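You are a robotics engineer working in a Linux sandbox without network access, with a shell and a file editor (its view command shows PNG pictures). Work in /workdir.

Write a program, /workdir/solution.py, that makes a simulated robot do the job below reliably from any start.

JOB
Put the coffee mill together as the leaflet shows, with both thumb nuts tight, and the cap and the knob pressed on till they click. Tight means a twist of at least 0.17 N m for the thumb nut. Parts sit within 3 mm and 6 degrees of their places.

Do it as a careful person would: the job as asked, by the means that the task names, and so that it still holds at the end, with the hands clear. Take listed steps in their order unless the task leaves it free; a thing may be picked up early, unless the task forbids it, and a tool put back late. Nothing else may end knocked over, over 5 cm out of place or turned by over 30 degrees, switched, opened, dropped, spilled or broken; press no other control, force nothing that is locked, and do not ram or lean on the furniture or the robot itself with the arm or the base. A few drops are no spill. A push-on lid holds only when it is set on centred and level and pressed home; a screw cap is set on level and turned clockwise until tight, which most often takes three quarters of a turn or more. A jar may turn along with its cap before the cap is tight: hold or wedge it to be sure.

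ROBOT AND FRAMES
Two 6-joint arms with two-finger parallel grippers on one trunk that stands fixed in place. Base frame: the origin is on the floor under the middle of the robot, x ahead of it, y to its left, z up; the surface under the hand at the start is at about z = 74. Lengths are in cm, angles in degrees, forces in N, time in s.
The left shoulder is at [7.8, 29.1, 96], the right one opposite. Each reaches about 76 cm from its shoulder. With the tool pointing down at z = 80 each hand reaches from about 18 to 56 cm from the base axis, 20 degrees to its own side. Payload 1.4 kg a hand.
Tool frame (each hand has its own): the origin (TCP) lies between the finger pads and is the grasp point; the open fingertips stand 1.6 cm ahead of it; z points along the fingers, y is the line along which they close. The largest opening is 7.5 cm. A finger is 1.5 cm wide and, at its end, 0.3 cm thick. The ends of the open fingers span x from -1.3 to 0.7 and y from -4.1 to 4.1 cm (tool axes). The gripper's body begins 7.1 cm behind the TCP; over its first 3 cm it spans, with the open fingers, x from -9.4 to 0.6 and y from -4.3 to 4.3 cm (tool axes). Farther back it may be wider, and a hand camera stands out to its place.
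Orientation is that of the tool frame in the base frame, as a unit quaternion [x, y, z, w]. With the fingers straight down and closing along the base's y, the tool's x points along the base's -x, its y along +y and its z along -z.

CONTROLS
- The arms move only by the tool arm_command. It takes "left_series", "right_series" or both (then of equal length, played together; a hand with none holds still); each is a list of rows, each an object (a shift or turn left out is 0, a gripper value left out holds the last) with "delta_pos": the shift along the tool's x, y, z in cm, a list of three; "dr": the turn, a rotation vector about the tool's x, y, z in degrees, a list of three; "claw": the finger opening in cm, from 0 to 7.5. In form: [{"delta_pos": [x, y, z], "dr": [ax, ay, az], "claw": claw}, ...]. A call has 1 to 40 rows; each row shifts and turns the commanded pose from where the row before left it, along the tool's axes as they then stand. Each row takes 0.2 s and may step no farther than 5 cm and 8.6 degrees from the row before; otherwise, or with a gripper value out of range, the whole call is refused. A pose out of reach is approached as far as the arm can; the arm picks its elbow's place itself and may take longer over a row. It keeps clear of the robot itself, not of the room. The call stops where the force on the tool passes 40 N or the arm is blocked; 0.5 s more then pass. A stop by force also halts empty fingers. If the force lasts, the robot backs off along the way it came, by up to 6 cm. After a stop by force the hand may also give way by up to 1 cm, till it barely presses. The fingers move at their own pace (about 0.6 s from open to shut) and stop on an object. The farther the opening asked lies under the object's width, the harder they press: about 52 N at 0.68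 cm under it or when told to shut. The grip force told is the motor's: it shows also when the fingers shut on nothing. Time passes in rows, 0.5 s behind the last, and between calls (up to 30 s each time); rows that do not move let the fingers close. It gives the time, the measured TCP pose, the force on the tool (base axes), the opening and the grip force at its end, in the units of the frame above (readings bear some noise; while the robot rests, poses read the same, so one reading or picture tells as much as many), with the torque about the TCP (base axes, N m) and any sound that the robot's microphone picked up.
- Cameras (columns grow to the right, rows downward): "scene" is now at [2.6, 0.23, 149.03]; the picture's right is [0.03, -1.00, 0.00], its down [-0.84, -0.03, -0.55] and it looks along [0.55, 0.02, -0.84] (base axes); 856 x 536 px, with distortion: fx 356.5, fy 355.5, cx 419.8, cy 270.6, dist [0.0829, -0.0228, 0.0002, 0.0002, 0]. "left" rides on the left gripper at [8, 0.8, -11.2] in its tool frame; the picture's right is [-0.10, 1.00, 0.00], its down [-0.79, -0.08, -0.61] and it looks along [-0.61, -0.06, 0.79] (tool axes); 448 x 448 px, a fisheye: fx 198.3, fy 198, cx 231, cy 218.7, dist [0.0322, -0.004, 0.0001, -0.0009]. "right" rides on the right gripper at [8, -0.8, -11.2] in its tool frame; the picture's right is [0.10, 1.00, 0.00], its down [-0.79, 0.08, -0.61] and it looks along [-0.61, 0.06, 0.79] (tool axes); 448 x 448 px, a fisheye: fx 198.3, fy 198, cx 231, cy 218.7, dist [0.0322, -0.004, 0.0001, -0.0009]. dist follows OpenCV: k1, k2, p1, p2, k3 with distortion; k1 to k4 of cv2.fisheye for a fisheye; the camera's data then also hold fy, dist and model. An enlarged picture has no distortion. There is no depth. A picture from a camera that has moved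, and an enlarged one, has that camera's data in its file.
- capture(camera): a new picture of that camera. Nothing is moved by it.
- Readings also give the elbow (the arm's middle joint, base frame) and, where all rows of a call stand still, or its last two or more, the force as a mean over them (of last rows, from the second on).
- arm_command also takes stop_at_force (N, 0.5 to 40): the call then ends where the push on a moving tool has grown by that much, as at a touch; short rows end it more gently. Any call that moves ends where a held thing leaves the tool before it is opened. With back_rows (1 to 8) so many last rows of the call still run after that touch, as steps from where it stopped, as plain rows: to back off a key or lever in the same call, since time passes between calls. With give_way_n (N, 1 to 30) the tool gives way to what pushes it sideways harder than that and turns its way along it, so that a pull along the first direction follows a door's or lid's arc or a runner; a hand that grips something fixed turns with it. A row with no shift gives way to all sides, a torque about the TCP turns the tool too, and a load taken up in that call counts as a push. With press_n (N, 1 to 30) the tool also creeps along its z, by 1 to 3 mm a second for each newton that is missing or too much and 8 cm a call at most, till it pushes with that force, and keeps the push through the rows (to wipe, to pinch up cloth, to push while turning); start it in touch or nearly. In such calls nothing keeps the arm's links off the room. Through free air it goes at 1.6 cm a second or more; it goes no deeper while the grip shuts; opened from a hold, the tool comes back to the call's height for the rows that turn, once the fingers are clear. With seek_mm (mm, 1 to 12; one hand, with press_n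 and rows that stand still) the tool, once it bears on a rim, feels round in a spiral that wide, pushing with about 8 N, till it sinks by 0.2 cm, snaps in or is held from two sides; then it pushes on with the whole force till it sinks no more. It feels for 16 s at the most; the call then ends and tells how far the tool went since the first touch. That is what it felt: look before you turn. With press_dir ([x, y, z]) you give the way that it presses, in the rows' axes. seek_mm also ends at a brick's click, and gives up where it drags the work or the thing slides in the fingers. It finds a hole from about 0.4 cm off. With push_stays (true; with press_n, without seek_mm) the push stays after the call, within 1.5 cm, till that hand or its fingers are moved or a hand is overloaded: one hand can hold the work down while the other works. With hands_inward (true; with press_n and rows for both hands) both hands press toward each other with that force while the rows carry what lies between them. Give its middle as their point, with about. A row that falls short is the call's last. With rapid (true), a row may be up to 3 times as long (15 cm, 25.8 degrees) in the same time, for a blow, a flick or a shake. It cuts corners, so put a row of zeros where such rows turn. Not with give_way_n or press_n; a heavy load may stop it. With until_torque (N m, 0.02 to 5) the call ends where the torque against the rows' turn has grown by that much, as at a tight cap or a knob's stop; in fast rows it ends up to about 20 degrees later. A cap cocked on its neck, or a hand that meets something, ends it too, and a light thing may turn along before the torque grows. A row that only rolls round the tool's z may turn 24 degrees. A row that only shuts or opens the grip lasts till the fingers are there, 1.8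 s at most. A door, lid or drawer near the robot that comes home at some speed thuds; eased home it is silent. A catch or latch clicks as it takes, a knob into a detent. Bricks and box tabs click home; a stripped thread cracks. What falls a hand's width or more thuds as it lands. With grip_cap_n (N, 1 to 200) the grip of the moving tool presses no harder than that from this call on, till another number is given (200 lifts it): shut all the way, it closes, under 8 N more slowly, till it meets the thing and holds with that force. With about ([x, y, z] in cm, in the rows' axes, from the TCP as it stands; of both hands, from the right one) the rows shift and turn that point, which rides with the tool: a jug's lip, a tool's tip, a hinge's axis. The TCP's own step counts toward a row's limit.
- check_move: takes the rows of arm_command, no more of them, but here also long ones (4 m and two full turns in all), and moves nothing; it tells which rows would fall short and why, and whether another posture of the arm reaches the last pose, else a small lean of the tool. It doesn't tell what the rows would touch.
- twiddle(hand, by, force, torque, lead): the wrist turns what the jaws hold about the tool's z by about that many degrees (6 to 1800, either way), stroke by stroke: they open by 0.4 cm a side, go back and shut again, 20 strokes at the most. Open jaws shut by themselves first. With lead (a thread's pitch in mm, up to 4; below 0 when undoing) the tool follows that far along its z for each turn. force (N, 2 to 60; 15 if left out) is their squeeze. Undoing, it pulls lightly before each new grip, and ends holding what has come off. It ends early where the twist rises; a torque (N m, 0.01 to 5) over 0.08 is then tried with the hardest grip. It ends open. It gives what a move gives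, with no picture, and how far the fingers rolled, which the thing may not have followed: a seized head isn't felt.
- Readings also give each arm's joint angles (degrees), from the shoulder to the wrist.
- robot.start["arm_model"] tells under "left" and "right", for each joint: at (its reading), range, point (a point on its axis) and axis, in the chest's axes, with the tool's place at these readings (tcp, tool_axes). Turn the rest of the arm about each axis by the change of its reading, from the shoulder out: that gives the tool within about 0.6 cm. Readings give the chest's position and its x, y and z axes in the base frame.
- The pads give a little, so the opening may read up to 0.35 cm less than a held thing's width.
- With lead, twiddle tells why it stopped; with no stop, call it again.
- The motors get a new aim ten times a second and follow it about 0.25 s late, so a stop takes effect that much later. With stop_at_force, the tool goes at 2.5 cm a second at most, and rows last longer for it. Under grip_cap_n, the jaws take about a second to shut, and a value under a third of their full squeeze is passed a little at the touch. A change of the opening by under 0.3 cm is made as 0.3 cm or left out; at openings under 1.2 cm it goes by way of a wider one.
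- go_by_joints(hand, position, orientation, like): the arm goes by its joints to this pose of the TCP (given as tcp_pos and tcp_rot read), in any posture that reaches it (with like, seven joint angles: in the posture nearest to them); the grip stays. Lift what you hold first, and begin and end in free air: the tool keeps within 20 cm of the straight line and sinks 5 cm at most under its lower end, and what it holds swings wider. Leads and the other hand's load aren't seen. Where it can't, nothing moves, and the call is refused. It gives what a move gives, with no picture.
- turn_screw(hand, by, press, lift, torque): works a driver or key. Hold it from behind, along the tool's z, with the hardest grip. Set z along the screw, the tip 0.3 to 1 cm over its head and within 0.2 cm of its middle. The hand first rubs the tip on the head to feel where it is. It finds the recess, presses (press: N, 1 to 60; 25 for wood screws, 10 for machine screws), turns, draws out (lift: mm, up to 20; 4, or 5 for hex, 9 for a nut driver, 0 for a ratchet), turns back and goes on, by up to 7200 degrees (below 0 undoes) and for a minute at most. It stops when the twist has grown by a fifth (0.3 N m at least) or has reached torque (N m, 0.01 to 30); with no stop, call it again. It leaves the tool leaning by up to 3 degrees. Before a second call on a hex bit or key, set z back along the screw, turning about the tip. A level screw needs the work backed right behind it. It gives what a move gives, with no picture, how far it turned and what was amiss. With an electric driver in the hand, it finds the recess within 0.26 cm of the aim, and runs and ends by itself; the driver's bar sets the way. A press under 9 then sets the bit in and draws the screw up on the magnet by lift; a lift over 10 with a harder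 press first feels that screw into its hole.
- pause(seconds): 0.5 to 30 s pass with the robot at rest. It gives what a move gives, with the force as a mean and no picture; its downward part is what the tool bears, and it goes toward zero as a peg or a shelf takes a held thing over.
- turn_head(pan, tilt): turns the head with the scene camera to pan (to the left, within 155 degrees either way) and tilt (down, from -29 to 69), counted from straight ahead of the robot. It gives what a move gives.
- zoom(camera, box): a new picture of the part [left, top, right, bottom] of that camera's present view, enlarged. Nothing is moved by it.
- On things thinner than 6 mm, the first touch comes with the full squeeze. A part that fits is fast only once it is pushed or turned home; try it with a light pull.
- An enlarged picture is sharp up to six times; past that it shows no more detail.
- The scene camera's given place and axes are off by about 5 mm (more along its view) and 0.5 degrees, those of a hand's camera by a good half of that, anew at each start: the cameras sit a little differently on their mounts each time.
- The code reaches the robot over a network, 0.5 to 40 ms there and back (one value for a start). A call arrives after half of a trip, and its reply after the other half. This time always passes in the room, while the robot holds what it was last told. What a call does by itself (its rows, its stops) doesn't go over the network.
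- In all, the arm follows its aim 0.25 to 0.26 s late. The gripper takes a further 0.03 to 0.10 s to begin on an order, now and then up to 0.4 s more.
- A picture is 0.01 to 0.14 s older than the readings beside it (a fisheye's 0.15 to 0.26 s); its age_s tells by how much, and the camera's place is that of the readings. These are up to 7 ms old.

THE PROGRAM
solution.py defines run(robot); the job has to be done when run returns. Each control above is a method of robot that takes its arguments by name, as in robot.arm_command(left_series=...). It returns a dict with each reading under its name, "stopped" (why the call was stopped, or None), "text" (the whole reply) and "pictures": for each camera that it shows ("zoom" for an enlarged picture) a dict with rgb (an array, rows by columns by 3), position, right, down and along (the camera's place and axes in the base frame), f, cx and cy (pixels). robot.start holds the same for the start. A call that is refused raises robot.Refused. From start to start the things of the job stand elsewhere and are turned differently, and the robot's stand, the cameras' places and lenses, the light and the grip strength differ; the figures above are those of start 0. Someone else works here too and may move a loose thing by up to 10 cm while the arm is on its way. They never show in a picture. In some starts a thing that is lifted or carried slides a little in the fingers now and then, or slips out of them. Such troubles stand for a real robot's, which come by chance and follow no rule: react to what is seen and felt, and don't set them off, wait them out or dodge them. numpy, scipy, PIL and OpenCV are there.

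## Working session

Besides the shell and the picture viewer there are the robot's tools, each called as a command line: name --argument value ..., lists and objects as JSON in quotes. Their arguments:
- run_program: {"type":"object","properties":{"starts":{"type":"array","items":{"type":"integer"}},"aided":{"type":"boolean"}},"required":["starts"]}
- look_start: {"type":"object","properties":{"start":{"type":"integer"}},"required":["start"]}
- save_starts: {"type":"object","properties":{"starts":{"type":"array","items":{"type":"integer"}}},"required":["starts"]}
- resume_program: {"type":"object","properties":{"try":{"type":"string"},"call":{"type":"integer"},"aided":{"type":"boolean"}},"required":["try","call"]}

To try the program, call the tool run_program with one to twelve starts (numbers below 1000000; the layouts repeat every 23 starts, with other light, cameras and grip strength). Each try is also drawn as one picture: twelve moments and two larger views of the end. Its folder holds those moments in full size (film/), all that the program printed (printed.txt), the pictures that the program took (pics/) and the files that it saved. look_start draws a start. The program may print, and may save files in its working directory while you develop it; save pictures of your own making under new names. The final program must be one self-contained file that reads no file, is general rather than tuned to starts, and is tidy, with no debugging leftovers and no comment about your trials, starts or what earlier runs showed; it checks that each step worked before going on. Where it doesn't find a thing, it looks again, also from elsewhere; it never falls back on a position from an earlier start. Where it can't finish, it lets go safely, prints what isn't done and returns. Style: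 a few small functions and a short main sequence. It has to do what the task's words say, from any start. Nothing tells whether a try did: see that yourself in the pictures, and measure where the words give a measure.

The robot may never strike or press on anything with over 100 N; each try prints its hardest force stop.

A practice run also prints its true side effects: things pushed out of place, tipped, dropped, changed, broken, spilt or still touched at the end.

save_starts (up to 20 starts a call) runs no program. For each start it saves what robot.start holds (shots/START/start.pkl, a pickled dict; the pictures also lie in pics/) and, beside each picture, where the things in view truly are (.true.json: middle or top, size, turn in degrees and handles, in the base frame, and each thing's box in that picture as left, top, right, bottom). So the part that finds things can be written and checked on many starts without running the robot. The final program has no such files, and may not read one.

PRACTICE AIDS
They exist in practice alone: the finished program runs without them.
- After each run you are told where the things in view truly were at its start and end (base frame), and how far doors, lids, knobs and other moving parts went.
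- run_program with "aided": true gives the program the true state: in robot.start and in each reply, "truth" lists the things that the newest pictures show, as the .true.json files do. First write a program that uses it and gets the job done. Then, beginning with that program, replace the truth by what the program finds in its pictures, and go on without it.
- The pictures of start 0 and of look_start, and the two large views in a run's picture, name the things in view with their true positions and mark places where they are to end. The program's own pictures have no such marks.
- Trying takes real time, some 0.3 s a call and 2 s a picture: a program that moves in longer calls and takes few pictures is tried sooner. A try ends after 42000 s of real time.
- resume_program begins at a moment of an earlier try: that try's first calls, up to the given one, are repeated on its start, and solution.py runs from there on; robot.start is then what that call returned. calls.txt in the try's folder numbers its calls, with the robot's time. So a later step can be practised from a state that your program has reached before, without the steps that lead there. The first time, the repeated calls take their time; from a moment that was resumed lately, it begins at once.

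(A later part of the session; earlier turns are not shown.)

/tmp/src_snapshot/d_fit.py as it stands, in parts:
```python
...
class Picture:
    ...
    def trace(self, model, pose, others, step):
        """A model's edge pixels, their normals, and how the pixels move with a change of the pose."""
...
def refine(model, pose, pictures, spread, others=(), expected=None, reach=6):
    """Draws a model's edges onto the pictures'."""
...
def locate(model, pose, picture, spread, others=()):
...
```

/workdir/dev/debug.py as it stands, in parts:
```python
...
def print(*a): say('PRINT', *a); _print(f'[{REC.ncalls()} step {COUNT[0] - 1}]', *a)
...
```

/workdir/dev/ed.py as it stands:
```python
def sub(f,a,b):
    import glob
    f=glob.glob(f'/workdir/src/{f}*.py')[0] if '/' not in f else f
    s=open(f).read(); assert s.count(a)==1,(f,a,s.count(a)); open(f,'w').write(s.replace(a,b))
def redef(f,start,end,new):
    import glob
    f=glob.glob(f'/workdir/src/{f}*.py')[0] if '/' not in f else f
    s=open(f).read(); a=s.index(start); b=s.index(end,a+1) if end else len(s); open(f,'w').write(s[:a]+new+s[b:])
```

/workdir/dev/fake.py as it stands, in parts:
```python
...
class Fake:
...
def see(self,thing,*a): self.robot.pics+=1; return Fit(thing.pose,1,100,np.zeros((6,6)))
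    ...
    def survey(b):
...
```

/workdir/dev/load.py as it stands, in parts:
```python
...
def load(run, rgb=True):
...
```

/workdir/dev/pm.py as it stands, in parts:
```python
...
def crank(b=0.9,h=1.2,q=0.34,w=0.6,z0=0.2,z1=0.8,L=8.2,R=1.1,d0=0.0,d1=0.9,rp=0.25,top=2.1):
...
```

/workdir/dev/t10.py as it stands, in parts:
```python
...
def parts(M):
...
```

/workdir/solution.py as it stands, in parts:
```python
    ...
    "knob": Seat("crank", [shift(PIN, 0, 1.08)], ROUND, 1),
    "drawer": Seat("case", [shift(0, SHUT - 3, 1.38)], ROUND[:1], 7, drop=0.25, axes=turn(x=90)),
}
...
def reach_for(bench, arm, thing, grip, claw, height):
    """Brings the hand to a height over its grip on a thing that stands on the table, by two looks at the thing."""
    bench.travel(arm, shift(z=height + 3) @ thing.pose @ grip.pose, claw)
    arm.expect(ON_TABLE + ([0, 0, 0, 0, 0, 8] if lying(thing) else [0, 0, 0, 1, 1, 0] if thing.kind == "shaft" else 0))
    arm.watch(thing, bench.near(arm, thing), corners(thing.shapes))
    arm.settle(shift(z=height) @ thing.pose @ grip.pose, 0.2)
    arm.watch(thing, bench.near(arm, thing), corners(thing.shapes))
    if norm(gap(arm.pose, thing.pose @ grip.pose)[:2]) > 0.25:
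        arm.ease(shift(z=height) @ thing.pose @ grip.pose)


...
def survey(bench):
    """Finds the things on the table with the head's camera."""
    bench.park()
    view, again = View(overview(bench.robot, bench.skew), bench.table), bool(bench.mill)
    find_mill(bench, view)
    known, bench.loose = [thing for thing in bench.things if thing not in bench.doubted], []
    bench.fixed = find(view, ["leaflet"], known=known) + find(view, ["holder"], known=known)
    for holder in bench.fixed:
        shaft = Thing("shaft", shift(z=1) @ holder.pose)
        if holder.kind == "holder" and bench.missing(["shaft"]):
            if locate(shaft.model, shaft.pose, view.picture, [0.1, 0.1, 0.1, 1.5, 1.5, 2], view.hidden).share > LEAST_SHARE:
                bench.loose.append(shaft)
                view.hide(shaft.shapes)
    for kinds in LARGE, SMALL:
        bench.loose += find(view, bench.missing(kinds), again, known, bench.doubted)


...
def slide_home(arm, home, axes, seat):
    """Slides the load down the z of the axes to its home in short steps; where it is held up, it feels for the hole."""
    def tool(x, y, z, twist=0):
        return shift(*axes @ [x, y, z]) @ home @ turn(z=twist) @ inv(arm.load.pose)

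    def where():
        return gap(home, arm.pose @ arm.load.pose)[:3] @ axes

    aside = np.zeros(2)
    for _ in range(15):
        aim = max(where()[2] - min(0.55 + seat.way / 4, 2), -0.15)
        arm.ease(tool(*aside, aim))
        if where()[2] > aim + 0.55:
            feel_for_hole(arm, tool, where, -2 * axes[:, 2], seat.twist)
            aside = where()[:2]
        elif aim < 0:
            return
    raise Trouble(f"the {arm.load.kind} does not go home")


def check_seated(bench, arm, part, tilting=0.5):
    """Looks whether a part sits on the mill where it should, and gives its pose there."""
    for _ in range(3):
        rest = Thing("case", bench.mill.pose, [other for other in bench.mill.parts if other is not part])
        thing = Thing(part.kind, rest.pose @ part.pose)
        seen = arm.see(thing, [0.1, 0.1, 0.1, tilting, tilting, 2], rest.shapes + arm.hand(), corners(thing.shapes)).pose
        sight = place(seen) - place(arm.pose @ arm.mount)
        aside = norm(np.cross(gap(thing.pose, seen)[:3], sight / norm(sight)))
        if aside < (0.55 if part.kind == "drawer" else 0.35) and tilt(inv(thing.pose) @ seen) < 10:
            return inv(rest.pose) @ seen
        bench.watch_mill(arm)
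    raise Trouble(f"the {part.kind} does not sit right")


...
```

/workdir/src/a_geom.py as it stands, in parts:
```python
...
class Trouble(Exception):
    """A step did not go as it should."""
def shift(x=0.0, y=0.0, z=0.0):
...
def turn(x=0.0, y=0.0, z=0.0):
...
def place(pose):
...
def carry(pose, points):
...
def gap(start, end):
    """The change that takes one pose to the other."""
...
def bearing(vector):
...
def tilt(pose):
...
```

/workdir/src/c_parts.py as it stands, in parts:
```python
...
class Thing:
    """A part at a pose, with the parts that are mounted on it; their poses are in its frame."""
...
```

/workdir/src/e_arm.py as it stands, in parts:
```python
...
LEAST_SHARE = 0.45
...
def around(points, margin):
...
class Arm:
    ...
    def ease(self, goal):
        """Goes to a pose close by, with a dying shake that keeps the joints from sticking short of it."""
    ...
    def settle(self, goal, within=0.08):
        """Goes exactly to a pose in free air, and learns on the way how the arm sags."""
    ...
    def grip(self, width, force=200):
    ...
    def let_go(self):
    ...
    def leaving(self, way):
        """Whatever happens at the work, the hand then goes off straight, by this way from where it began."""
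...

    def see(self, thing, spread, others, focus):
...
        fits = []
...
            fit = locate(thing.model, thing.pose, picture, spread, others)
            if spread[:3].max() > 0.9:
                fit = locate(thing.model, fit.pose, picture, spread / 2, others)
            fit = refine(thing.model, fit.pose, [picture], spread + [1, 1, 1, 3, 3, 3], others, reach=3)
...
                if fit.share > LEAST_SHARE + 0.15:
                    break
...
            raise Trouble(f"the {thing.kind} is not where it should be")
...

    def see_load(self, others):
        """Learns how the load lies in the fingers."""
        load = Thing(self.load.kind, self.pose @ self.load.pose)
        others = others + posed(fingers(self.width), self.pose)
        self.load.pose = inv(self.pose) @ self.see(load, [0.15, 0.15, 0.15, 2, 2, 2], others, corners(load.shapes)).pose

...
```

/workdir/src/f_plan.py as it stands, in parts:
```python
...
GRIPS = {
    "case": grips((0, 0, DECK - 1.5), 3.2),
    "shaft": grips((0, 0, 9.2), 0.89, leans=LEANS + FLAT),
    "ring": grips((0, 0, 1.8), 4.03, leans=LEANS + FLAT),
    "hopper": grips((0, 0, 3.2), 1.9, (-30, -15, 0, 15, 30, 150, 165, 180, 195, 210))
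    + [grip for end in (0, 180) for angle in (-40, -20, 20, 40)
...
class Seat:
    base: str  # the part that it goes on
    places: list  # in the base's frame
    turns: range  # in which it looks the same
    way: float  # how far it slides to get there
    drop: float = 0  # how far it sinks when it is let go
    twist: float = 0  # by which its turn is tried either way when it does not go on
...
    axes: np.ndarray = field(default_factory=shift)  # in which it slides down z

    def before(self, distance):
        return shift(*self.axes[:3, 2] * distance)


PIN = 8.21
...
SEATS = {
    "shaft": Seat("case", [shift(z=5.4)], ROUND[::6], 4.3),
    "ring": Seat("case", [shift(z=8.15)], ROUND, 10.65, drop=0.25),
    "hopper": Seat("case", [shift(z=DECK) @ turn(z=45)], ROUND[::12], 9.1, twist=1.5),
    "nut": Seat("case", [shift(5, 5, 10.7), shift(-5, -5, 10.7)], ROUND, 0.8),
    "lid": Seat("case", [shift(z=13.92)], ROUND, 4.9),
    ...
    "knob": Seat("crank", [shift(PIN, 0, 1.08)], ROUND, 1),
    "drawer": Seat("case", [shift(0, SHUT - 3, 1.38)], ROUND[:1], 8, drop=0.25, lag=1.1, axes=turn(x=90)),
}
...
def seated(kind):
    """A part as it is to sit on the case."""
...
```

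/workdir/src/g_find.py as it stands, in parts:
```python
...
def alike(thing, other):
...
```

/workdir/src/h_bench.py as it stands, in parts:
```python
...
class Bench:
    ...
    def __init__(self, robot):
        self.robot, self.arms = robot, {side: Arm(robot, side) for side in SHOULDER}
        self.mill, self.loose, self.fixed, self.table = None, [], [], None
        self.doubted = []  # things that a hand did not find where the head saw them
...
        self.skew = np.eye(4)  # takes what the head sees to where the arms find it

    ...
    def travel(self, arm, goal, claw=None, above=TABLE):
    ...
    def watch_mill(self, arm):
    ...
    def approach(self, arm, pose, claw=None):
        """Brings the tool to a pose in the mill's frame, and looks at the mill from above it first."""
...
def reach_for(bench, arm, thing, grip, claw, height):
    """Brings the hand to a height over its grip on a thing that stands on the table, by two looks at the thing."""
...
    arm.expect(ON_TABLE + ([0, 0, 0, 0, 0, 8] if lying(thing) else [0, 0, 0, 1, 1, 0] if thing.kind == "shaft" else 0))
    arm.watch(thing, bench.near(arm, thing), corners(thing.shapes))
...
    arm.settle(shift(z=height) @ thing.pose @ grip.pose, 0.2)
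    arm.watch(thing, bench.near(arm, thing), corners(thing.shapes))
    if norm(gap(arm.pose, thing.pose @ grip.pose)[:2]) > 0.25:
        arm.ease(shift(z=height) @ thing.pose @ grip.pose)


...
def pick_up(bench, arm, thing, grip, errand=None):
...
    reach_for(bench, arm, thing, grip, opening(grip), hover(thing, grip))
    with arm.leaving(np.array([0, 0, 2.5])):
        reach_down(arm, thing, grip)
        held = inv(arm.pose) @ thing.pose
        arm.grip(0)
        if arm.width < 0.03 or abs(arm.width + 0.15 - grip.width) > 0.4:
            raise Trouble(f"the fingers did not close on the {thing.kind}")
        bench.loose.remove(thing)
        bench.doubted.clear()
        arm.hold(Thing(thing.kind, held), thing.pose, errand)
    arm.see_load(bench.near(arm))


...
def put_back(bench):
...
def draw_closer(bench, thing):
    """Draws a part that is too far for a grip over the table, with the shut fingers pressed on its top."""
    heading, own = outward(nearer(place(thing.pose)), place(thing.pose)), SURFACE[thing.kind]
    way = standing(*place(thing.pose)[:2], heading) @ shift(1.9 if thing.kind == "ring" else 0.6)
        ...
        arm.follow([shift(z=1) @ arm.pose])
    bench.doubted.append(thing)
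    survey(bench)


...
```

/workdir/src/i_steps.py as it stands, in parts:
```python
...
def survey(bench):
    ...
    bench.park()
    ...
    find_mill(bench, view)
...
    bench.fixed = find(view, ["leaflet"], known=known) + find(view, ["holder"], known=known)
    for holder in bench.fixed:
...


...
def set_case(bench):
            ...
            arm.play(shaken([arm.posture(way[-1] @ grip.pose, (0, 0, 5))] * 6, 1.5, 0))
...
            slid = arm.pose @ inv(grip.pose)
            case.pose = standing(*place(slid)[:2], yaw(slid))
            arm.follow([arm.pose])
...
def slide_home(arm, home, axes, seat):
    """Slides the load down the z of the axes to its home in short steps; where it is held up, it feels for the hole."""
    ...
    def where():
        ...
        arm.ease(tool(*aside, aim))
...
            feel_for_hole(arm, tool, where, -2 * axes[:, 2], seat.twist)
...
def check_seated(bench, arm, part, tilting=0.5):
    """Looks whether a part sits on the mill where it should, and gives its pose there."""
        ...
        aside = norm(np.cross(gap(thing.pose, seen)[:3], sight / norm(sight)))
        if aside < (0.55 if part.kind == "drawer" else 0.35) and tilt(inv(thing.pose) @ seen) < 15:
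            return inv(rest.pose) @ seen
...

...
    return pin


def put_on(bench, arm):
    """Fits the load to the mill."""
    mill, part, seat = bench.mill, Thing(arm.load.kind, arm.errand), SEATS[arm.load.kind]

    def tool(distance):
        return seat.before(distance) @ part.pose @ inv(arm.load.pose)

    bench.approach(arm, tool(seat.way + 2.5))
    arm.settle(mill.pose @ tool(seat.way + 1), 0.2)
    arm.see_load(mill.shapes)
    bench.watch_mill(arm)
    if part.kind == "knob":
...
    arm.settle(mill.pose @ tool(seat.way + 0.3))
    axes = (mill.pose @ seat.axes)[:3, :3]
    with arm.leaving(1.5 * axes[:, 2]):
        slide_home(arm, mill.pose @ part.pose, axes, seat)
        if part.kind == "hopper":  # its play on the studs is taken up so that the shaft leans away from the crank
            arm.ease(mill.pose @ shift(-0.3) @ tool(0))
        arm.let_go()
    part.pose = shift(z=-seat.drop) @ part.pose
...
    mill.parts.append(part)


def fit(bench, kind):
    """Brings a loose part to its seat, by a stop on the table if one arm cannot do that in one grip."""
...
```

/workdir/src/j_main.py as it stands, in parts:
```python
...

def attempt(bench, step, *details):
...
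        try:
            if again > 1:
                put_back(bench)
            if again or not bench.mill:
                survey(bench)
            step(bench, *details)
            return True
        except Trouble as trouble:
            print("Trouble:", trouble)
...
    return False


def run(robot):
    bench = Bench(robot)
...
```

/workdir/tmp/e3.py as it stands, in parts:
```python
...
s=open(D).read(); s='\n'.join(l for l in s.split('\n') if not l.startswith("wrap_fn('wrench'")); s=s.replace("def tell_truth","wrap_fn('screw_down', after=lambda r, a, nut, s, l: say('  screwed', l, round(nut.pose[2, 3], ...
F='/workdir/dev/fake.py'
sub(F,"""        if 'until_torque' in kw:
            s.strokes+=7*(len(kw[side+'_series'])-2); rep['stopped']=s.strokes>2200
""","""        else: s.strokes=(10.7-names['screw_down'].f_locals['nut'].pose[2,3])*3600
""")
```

```bash
cd /workdir && rm -rf old/src_v5 && cp -r src old/src_v5 && python - <<'E'
import sys; sys.path.insert(0,'dev')
from ed import *
redef('e_',"    def see(self, thing","    def see_load",'''    def see(self, thing, spread, others, focus):
        """Where a thing, expected within a spread of its pose, shows in a picture of the focus or else in a wider one."""
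        fits = []
        for spread, margin in (np.asarray(spread), 0.4), (2.5 * np.asarray(spread) + [0.2, 0.2, 0.1, 0, 0, 1], 2.2):
            picture = self.picture(around(focus, margin + 2 * spread[:2].max()))
            fit = locate(thing.model, thing.pose, picture, spread, others)
            if spread[:3].max() > 0.9:
                fit = locate(thing.model, fit.pose, picture, spread / 2, others)
            fit = refine(thing.model, fit.pose, [picture], spread + [1, 1, 1, 3, 3, 3], others, reach=3)
            if fit.count > 0.5 * len(picture.trace(thing.model, thing.pose, others, 4)[0]):
                fits.append(fit)
                if fit.share > LEAST_SHARE + 0.15:
                    break
        best = max(fits, key=lambda fit: fit.share, default=None)
        if not best or best.share < LEAST_SHARE:
            raise Trouble(f"the {thing.kind} is not where it should be")
        return fits[0] if norm(gap(fits[0].pose, best.pose) * [1, 1, 1, 0.03, 0.03, 0]) < 0.25 else best

''')
sub('f_',"    twist: float = 0  # by which its turn is tried either way when it does not go on\n","    twist: float = 0  # by which its turn is tried either way when it does not go on\n    lag: float = 0.55  # by which it may trail the hand's aim while it slides\n")
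sub('f_',"ROUND[:1], 7, drop=0.25, axes","ROUND[:1], 8, drop=0.25, lag=1.1, axes")
sub('i_',"if where()[2] > aim + 0.55:","if where()[2] > aim + seat.lag:")
sub('i_',"tilt(inv(thing.pose) @ seen) < 10","tilt(inv(thing.pose) @ seen) < 15")
redef('i_',"def put_on(bench","def fit(bench",'''def see_crank(bench, arm, crank):
    """Looks where the crank's pin is, and turns and tilts the crank on the shaft to suit."""
    pin, hub = carry(check_seated(bench, arm, crank, 2), (PIN, 0, 1.08)), seated("crank").pose
    crank.pose = hub @ turn(z=bearing(pin)) @ turn(y=np.degrees((hub[2, 3] + 1.08 - pin[2]) / PIN))
    return pin


def put_on(bench, arm):
    """Fits the load to the mill."""
    mill, part, seat = bench.mill, Thing(arm.load.kind, arm.errand), SEATS[arm.load.kind]

    def tool(distance):
        return seat.before(distance) @ part.pose @ inv(arm.load.pose)

    bench.approach(arm, tool(seat.way + 2.5))
    arm.settle(mill.pose @ tool(seat.way + 1), 0.2)
    arm.see_load(mill.shapes)
    bench.watch_mill(arm)
    if part.kind == "knob":
        part.pose = shift(*see_crank(bench, arm, mill.part("crank")) - place(part.pose)) @ part.pose
    arm.settle(mill.pose @ tool(seat.way + 0.3))
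    axes = (mill.pose @ seat.axes)[:3, :3]
    with arm.leaving(1.5 * axes[:, 2]):
        slide_home(arm, mill.pose @ part.pose, axes, seat)
        if part.kind == "hopper":  # its play on the studs is taken up so that the shaft leans away from the crank
            arm.ease(mill.pose @ shift(-0.3) @ tool(0))
        arm.let_go()
    part.pose = shift(z=-seat.drop) @ part.pose
    (see_crank if part.kind == "crank" else check_seated)(bench, arm, part)
    mill.parts.append(part)


''')
sub('i_',"""            slid = arm.pose @ inv(grip.pose)
""","""            if arm.width > 3.5:
                raise Trouble("the fingers came out of the case")
            slid = arm.pose @ inv(grip.pose)
""")
sub('h_','''    bench.travel(arm, shift(z=height + 3) @ thing.pose @ grip.pose, claw)
''','''    planned = thing.pose
    bench.travel(arm, shift(z=height + 3) @ planned @ grip.pose, claw)
''')
sub('h_','''    arm.settle(shift(z=height) @ thing.pose @ grip.pose, 0.2)
''','''    if norm(gap(planned, thing.pose)[:2]) > 2.5:
        raise Trouble(f"the {thing.kind} has been moved")
    arm.settle(shift(z=height) @ thing.pose @ grip.pose, 0.2)
''')
sub('h_',"    bench.doubted.append(thing)\n    reach_for(bench, arm, thing, grip, opening","    bench.doubted.append(Thing(thing.kind, thing.pose))\n    bench.tried = [other for other in GRIPS[thing.kind] if norm(gap(other.pose, grip.pose)[3:]) < 40]\n    reach_for(bench, arm, thing, grip, opening")
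sub('h_',"        self.skew = np.eye(4)","        self.tried = []  # the last grip, and those like it\n        self.skew = np.eye(4)")
sub('i_',"    known, bench.loose = [thing for thing in bench.things if thing not in bench.doubted], []\n","    known = [thing for thing in bench.things if not any(alike(thing, other) for other in bench.doubted)]\n    bench.loose = []\n")
redef('j_',"def attempt","def run",'''def attempt(bench, step, *details):
    """Does a step; after trouble it looks at the table anew and tries again, with another grip if it picks anew."""
    bench.tried = []
    for again in range(7):
        try:
            if again > 1:
                put_back(bench)
            if again or not bench.mill:
                survey(bench)
            step(bench, *details)
            return True
        except Trouble as trouble:
            print("Trouble:", trouble)
            while bench.tried:
                bench.tried.pop().dislike += 5
    return False


''')
E
cat dev/dry.sh; sed -n 1,200p dev/fake.py | cut -c1-220
```

```text
#!/bin/bash
# dry.sh 'layouts' 'seeds' [topple]
cd /workdir/dev; export OMP_NUM_THREADS=1
(timeout 570 python fake.py "list($1)[::2]" "$2" $3 > o1.txt 2>&1 &  timeout 570 python fake.py "list($1)[1::2]" "$2" $3 > o2.txt 2>&1; wait); cat o1.txt o2.txt | sed 's/| sim.*cpu/|/' | sed -E 's/([LR])(sl|sh|ri|ho|nu|li|sp|cr|ca|kn|dr)[a-z]*/\1\2/g' | cut -c1-170
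# offline dry run of the whole program on a kinematic robot
from lay import *
import lay, collections
LEAF={0:(74,-2,19),1:(75.3,4.3,6),2:(75.5,1.6,7.5),3:(70.4,-15.7,-38),4:(68.9,-16.8,-1),5:(66,-26,-6),6:(71.3,-8.2,0),7:(70,4,8),8:(69.7,13.1,-5.6),9:(58.2,-34.9,-35),10:(70,20,3),11:(66,-1,5),12:(68,0,0)}
START=pickle.load(open(glob.glob('/workdir/shots/*/start.pkl')[0],'rb'))
class Fake:
    class Refused(Exception): pass
    def __init__(s):
        s.start=START; s.t=0; s.calls=0; s.pics=0; s.P={}; s.w={}
        for side in SHOULDER:
            P=shift(*START[side+'_tcp_pos']); P[:3,:3]=Rotation.from_quat(START[side+'_tcp_rot']).as_matrix(); s.P[side]=P; s.w[side]=7.5
        s.strokes=0; s.notes=[]
    def go_by_joints(s,**kw): raise s.Refused
    def arm_command(s,**kw):
        side='left' if 'left_series' in kw else 'right'; s.calls+=1
        fr=sys._getframe(); names={}
        while fr: names[fr.f_code.co_name]=fr; fr=fr.f_back
        for r in kw[side+'_series']:
            assert norm(r.get('delta_pos',0))<=5 and norm(r.get('dr',0))<=8.6
            s.P[side]=s.P[side]@shift(*r.get('delta_pos',(0,0,0)))@turn(*r.get('dr',(0,0,0))); s.t+=.2
            q=joints(side,s.P[side])
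            if min((q-LOWEST).min(),(HIGHEST-q).min())<-.5: s.notes.append(('limit',q.round().tolist(),list(names)[1:5]))
            if 'claw' in r:
                s.t+=.4; s.w[side]=r['claw']
                if r['claw']==0: s.w[side]=names['pick_up'].f_locals['grip'].width-.15 if 'pick_up' in names else 4.3 if 'press_knob' in names else 2.13
        s.t+=.5; rep=dict(text='heard: snap',stopped=None)
        if 'screw_down' not in names: s.strokes=0
        else: s.strokes=(10.7-names['screw_down'].f_locals['nut'].pose[2,3])*3600
        for d in SHOULDER: rep.update({d+'_tcp_pos':place(s.P[d]),d+'_tcp_rot':Rotation.from_matrix(s.P[d][:3,:3]).as_quat(),d+'_grip_width':s.w[d],d+'_wrist_torque':[0,0,.4*(s.strokes>2200)]})
        return rep
def see(self,thing,*a): self.robot.pics+=1; return Fit(thing.pose,1,100,np.zeros((6,6)))
lay.STIFFNESS=STIFFNESS*1e3; Arm.see=see; Arm.find_fingers=lambda s:None; Arm.picture=lambda *a:None; lay.face_case=lambda *a:None
def jitter(th,seed,TAB):
    rg=np.random.default_rng(seed); tab=Hull([t for t in th if t.kind!='leaflet'])
    for t in th:
        if t.kind in('leaflet','shaft'): continue
        oth=KDTree(points_of([o for o in th if o.kind!='shaft'],t)[:,:2]); r=3 if t.kind=='case' else 5 if t.kind=='holder' else 9
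        for _ in range(60):
            P=standing(*(place(t.pose)[:2]+rg.normal(0,r,2)),rg.uniform(0,360)); pts=carry(P,SURFACE[t.kind])[:,:2]
            if tab.margin(pts).min()>0 and TAB.margin(pts).min()>1 and oth.query(pts)[0].min()>3.5: t.pose=P; break
    [t for t in th if t.kind=='shaft'][0].pose=shift(z=1)@[t for t in th if t.kind=='holder'][0].pose
def dry(s,seed=0,verbose=True):
    TB=pickle.load(open('/workdir/dev/tables.pkl','rb'))[s]; th=layout(s)+[Thing('leaflet',TB[1])]; tab=Table.__new__(Table); tab.sides=TB[0]; R=Fake(); log=[]
    if seed: jitter(th,seed*100+s,tab)
    def survey(b):
        b.park()
        if b.mill:
            if sys._getframe(1).f_code.co_name=='draw_closer':
                t=b.doubted[-1]; t.pose=shift(*carry(turn(z=outward(nearer(place(t.pose)),place(t.pose))),(-7,0,0)))@t.pose; log.append('DRAW')
            return
        b.mill=[t for t in th if t.kind=='case'][0]; b.fixed=[t for t in th if t.kind in('holder','leaflet')]; b.loose=[t for t in th if t.kind in SEATS]; b.table=tab; R.b=b
    lay.survey=survey; pu,pd,ps=pick_up,put_down,plan_slide
    def pu2(b,a,t,g,*x): log.append(a.side[0].upper()+t.kind+('*' if g.dislike>=25 else '')); pu(b,a,t,g,*x)
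    def pd2(b,a,sp): log[-1]+='>'; pd(b,a,sp)
    def ps2(*a): r=ps(*a); log.append(r[0][0].upper()+'slide'); return r
    lay.pick_up,lay.put_down,lay.plan_slide=pu2,pd2,ps2; t=time.time()
    lay.print=lambda *a: log.append('!!'+' '.join(map(str,a))[:70])
    f0=fit; rg=np.random.default_rng(s+100*seed); done=set()
    def f2(b,kind,*a):
        if len(sys.argv)>3 and kind in LYING and kind not in done and (kind!='nut' or b.mill.count('nut')):
            done.add(kind); t=[t for t in b.loose if t.kind==kind][0]; oth=KDTree(b.points(t)[:,:2])
            while 1:
                P=standing(*(place(t.pose)[:2]+rg.uniform()*gap(t.pose,b.mill.pose)[:2]+rg.normal(0,4,2)),rg.uniform(0,360))@LYING[kind]; pts=carry(P,SURFACE[kind])[:,:2]
                if tab.margin(pts).min()>0 and oth.query(pts)[0].min()>1.5: t.pose=P; break
            log.append(f'({P[0,3]:.0f},{P[1,3]:.0f},{bearing(P[:,2]):.0f})')
            try: return f0(b,kind,*a)
            except Trouble as e:
                log.append('FAIL '+str(e)[:22]); b.loose=[x for x in b.loose if x is not t]; b.mill.parts.append(seated(kind)); [x.hold(None) for x in b.arms.values()]
        f0(b,kind,*a)
    S0=STEPS; lay.STEPS=[(n,f2 if f is f0 else f,*a) for n,f,*a in S0 if len(sys.argv)<4 or f is not tighten]
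    run(R); lay.STEPS=S0; m=R.b.mill.pose
    lay.pick_up,lay.put_down,lay.plan_slide=pu,pd,ps
    print(s,seed,place(m)[:2].round(),round(yaw(m)),' '.join(log),f'| sim {R.t:.0f} calls {R.calls} pics {R.pics} cpu {time.time()-t:.0f}',R.notes[:1],flush=True)
    return R
if __name__=='__main__':
    for seed in eval(sys.argv[2]):
        for s in eval(sys.argv[1]): dry(s,seed)
```

```bash
cd /workdir/dev && export OMP_NUM_THREADS=1 && timeout 500 python fake.py '[9]' '[0]' 2>&1 | cut -c1-300; (nohup python fake.py 'range(0,13,2)' '[1,2,3,4]' > j1.txt 2>&1 &) ; (nohup python fake.py 'range(1,13,2)' '[2,4,1,3]' > j2.txt 2>&1 &) ; cd .. && python dev/mk.py
```

```text
9 0 [ 52. -21.] -135 Rring> Rhopper> Llid> Ldrawer> Rslide !!Trouble: the fingers came out of the case Rslide !!Trouble: the fingers came out of the case Rslide !!Trouble: the fingers came out of the case Rslide !!Trouble: the fingers came out of the case Rslide !!Trouble: the fingers came out of th
```

```bash
cd /workdir/dev && pkill -f "fake.py range"; python - <<'E'
import sys; sys.path.insert(0,'/workdir/dev')
from ed import *
sub('/workdir/dev/fake.py',"s.t+=.4; s.w[side]=r['claw']\n","s.t+=.4; s.w[side]=2.7 if r['claw']==4.5 else r['claw']\n")
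sub('/workdir/dev/fake.py',"t=b.doubted[-1]; t.pose","t=[x for x in b.loose if alike(x,b.doubted[-1])][0]; t.pose")
E
export OMP_NUM_THREADS=1 && timeout 500 python fake.py '[9]' '[0]' 2>&1 | cut -c1-300
```

```text
9 0 [50. -4.] -130 Rring> Rhopper> Llid> Ldrawer> Rslide Rshaft Rring Rhopper Lnut Rnut Llid Rspacer Rcrank Rcap> Rcap Rknob> Rknob Ldrawer | sim 1381 calls 498 pics 130 cpu 207 []
```

```bash
cd /workdir/dev && export OMP_NUM_THREADS=1; pgrep -fa fake.py; (setsid nohup python fake.py 'range(0,13,2)' '[1,2,3,4]' > j1.txt 2>&1 &) ; (setsid nohup python fake.py 'range(1,13,2)' '[2,4,1,3]' > j2.txt 2>&1 &) ; cd .. && python dev/mk.py
```

```text
(no output)
```

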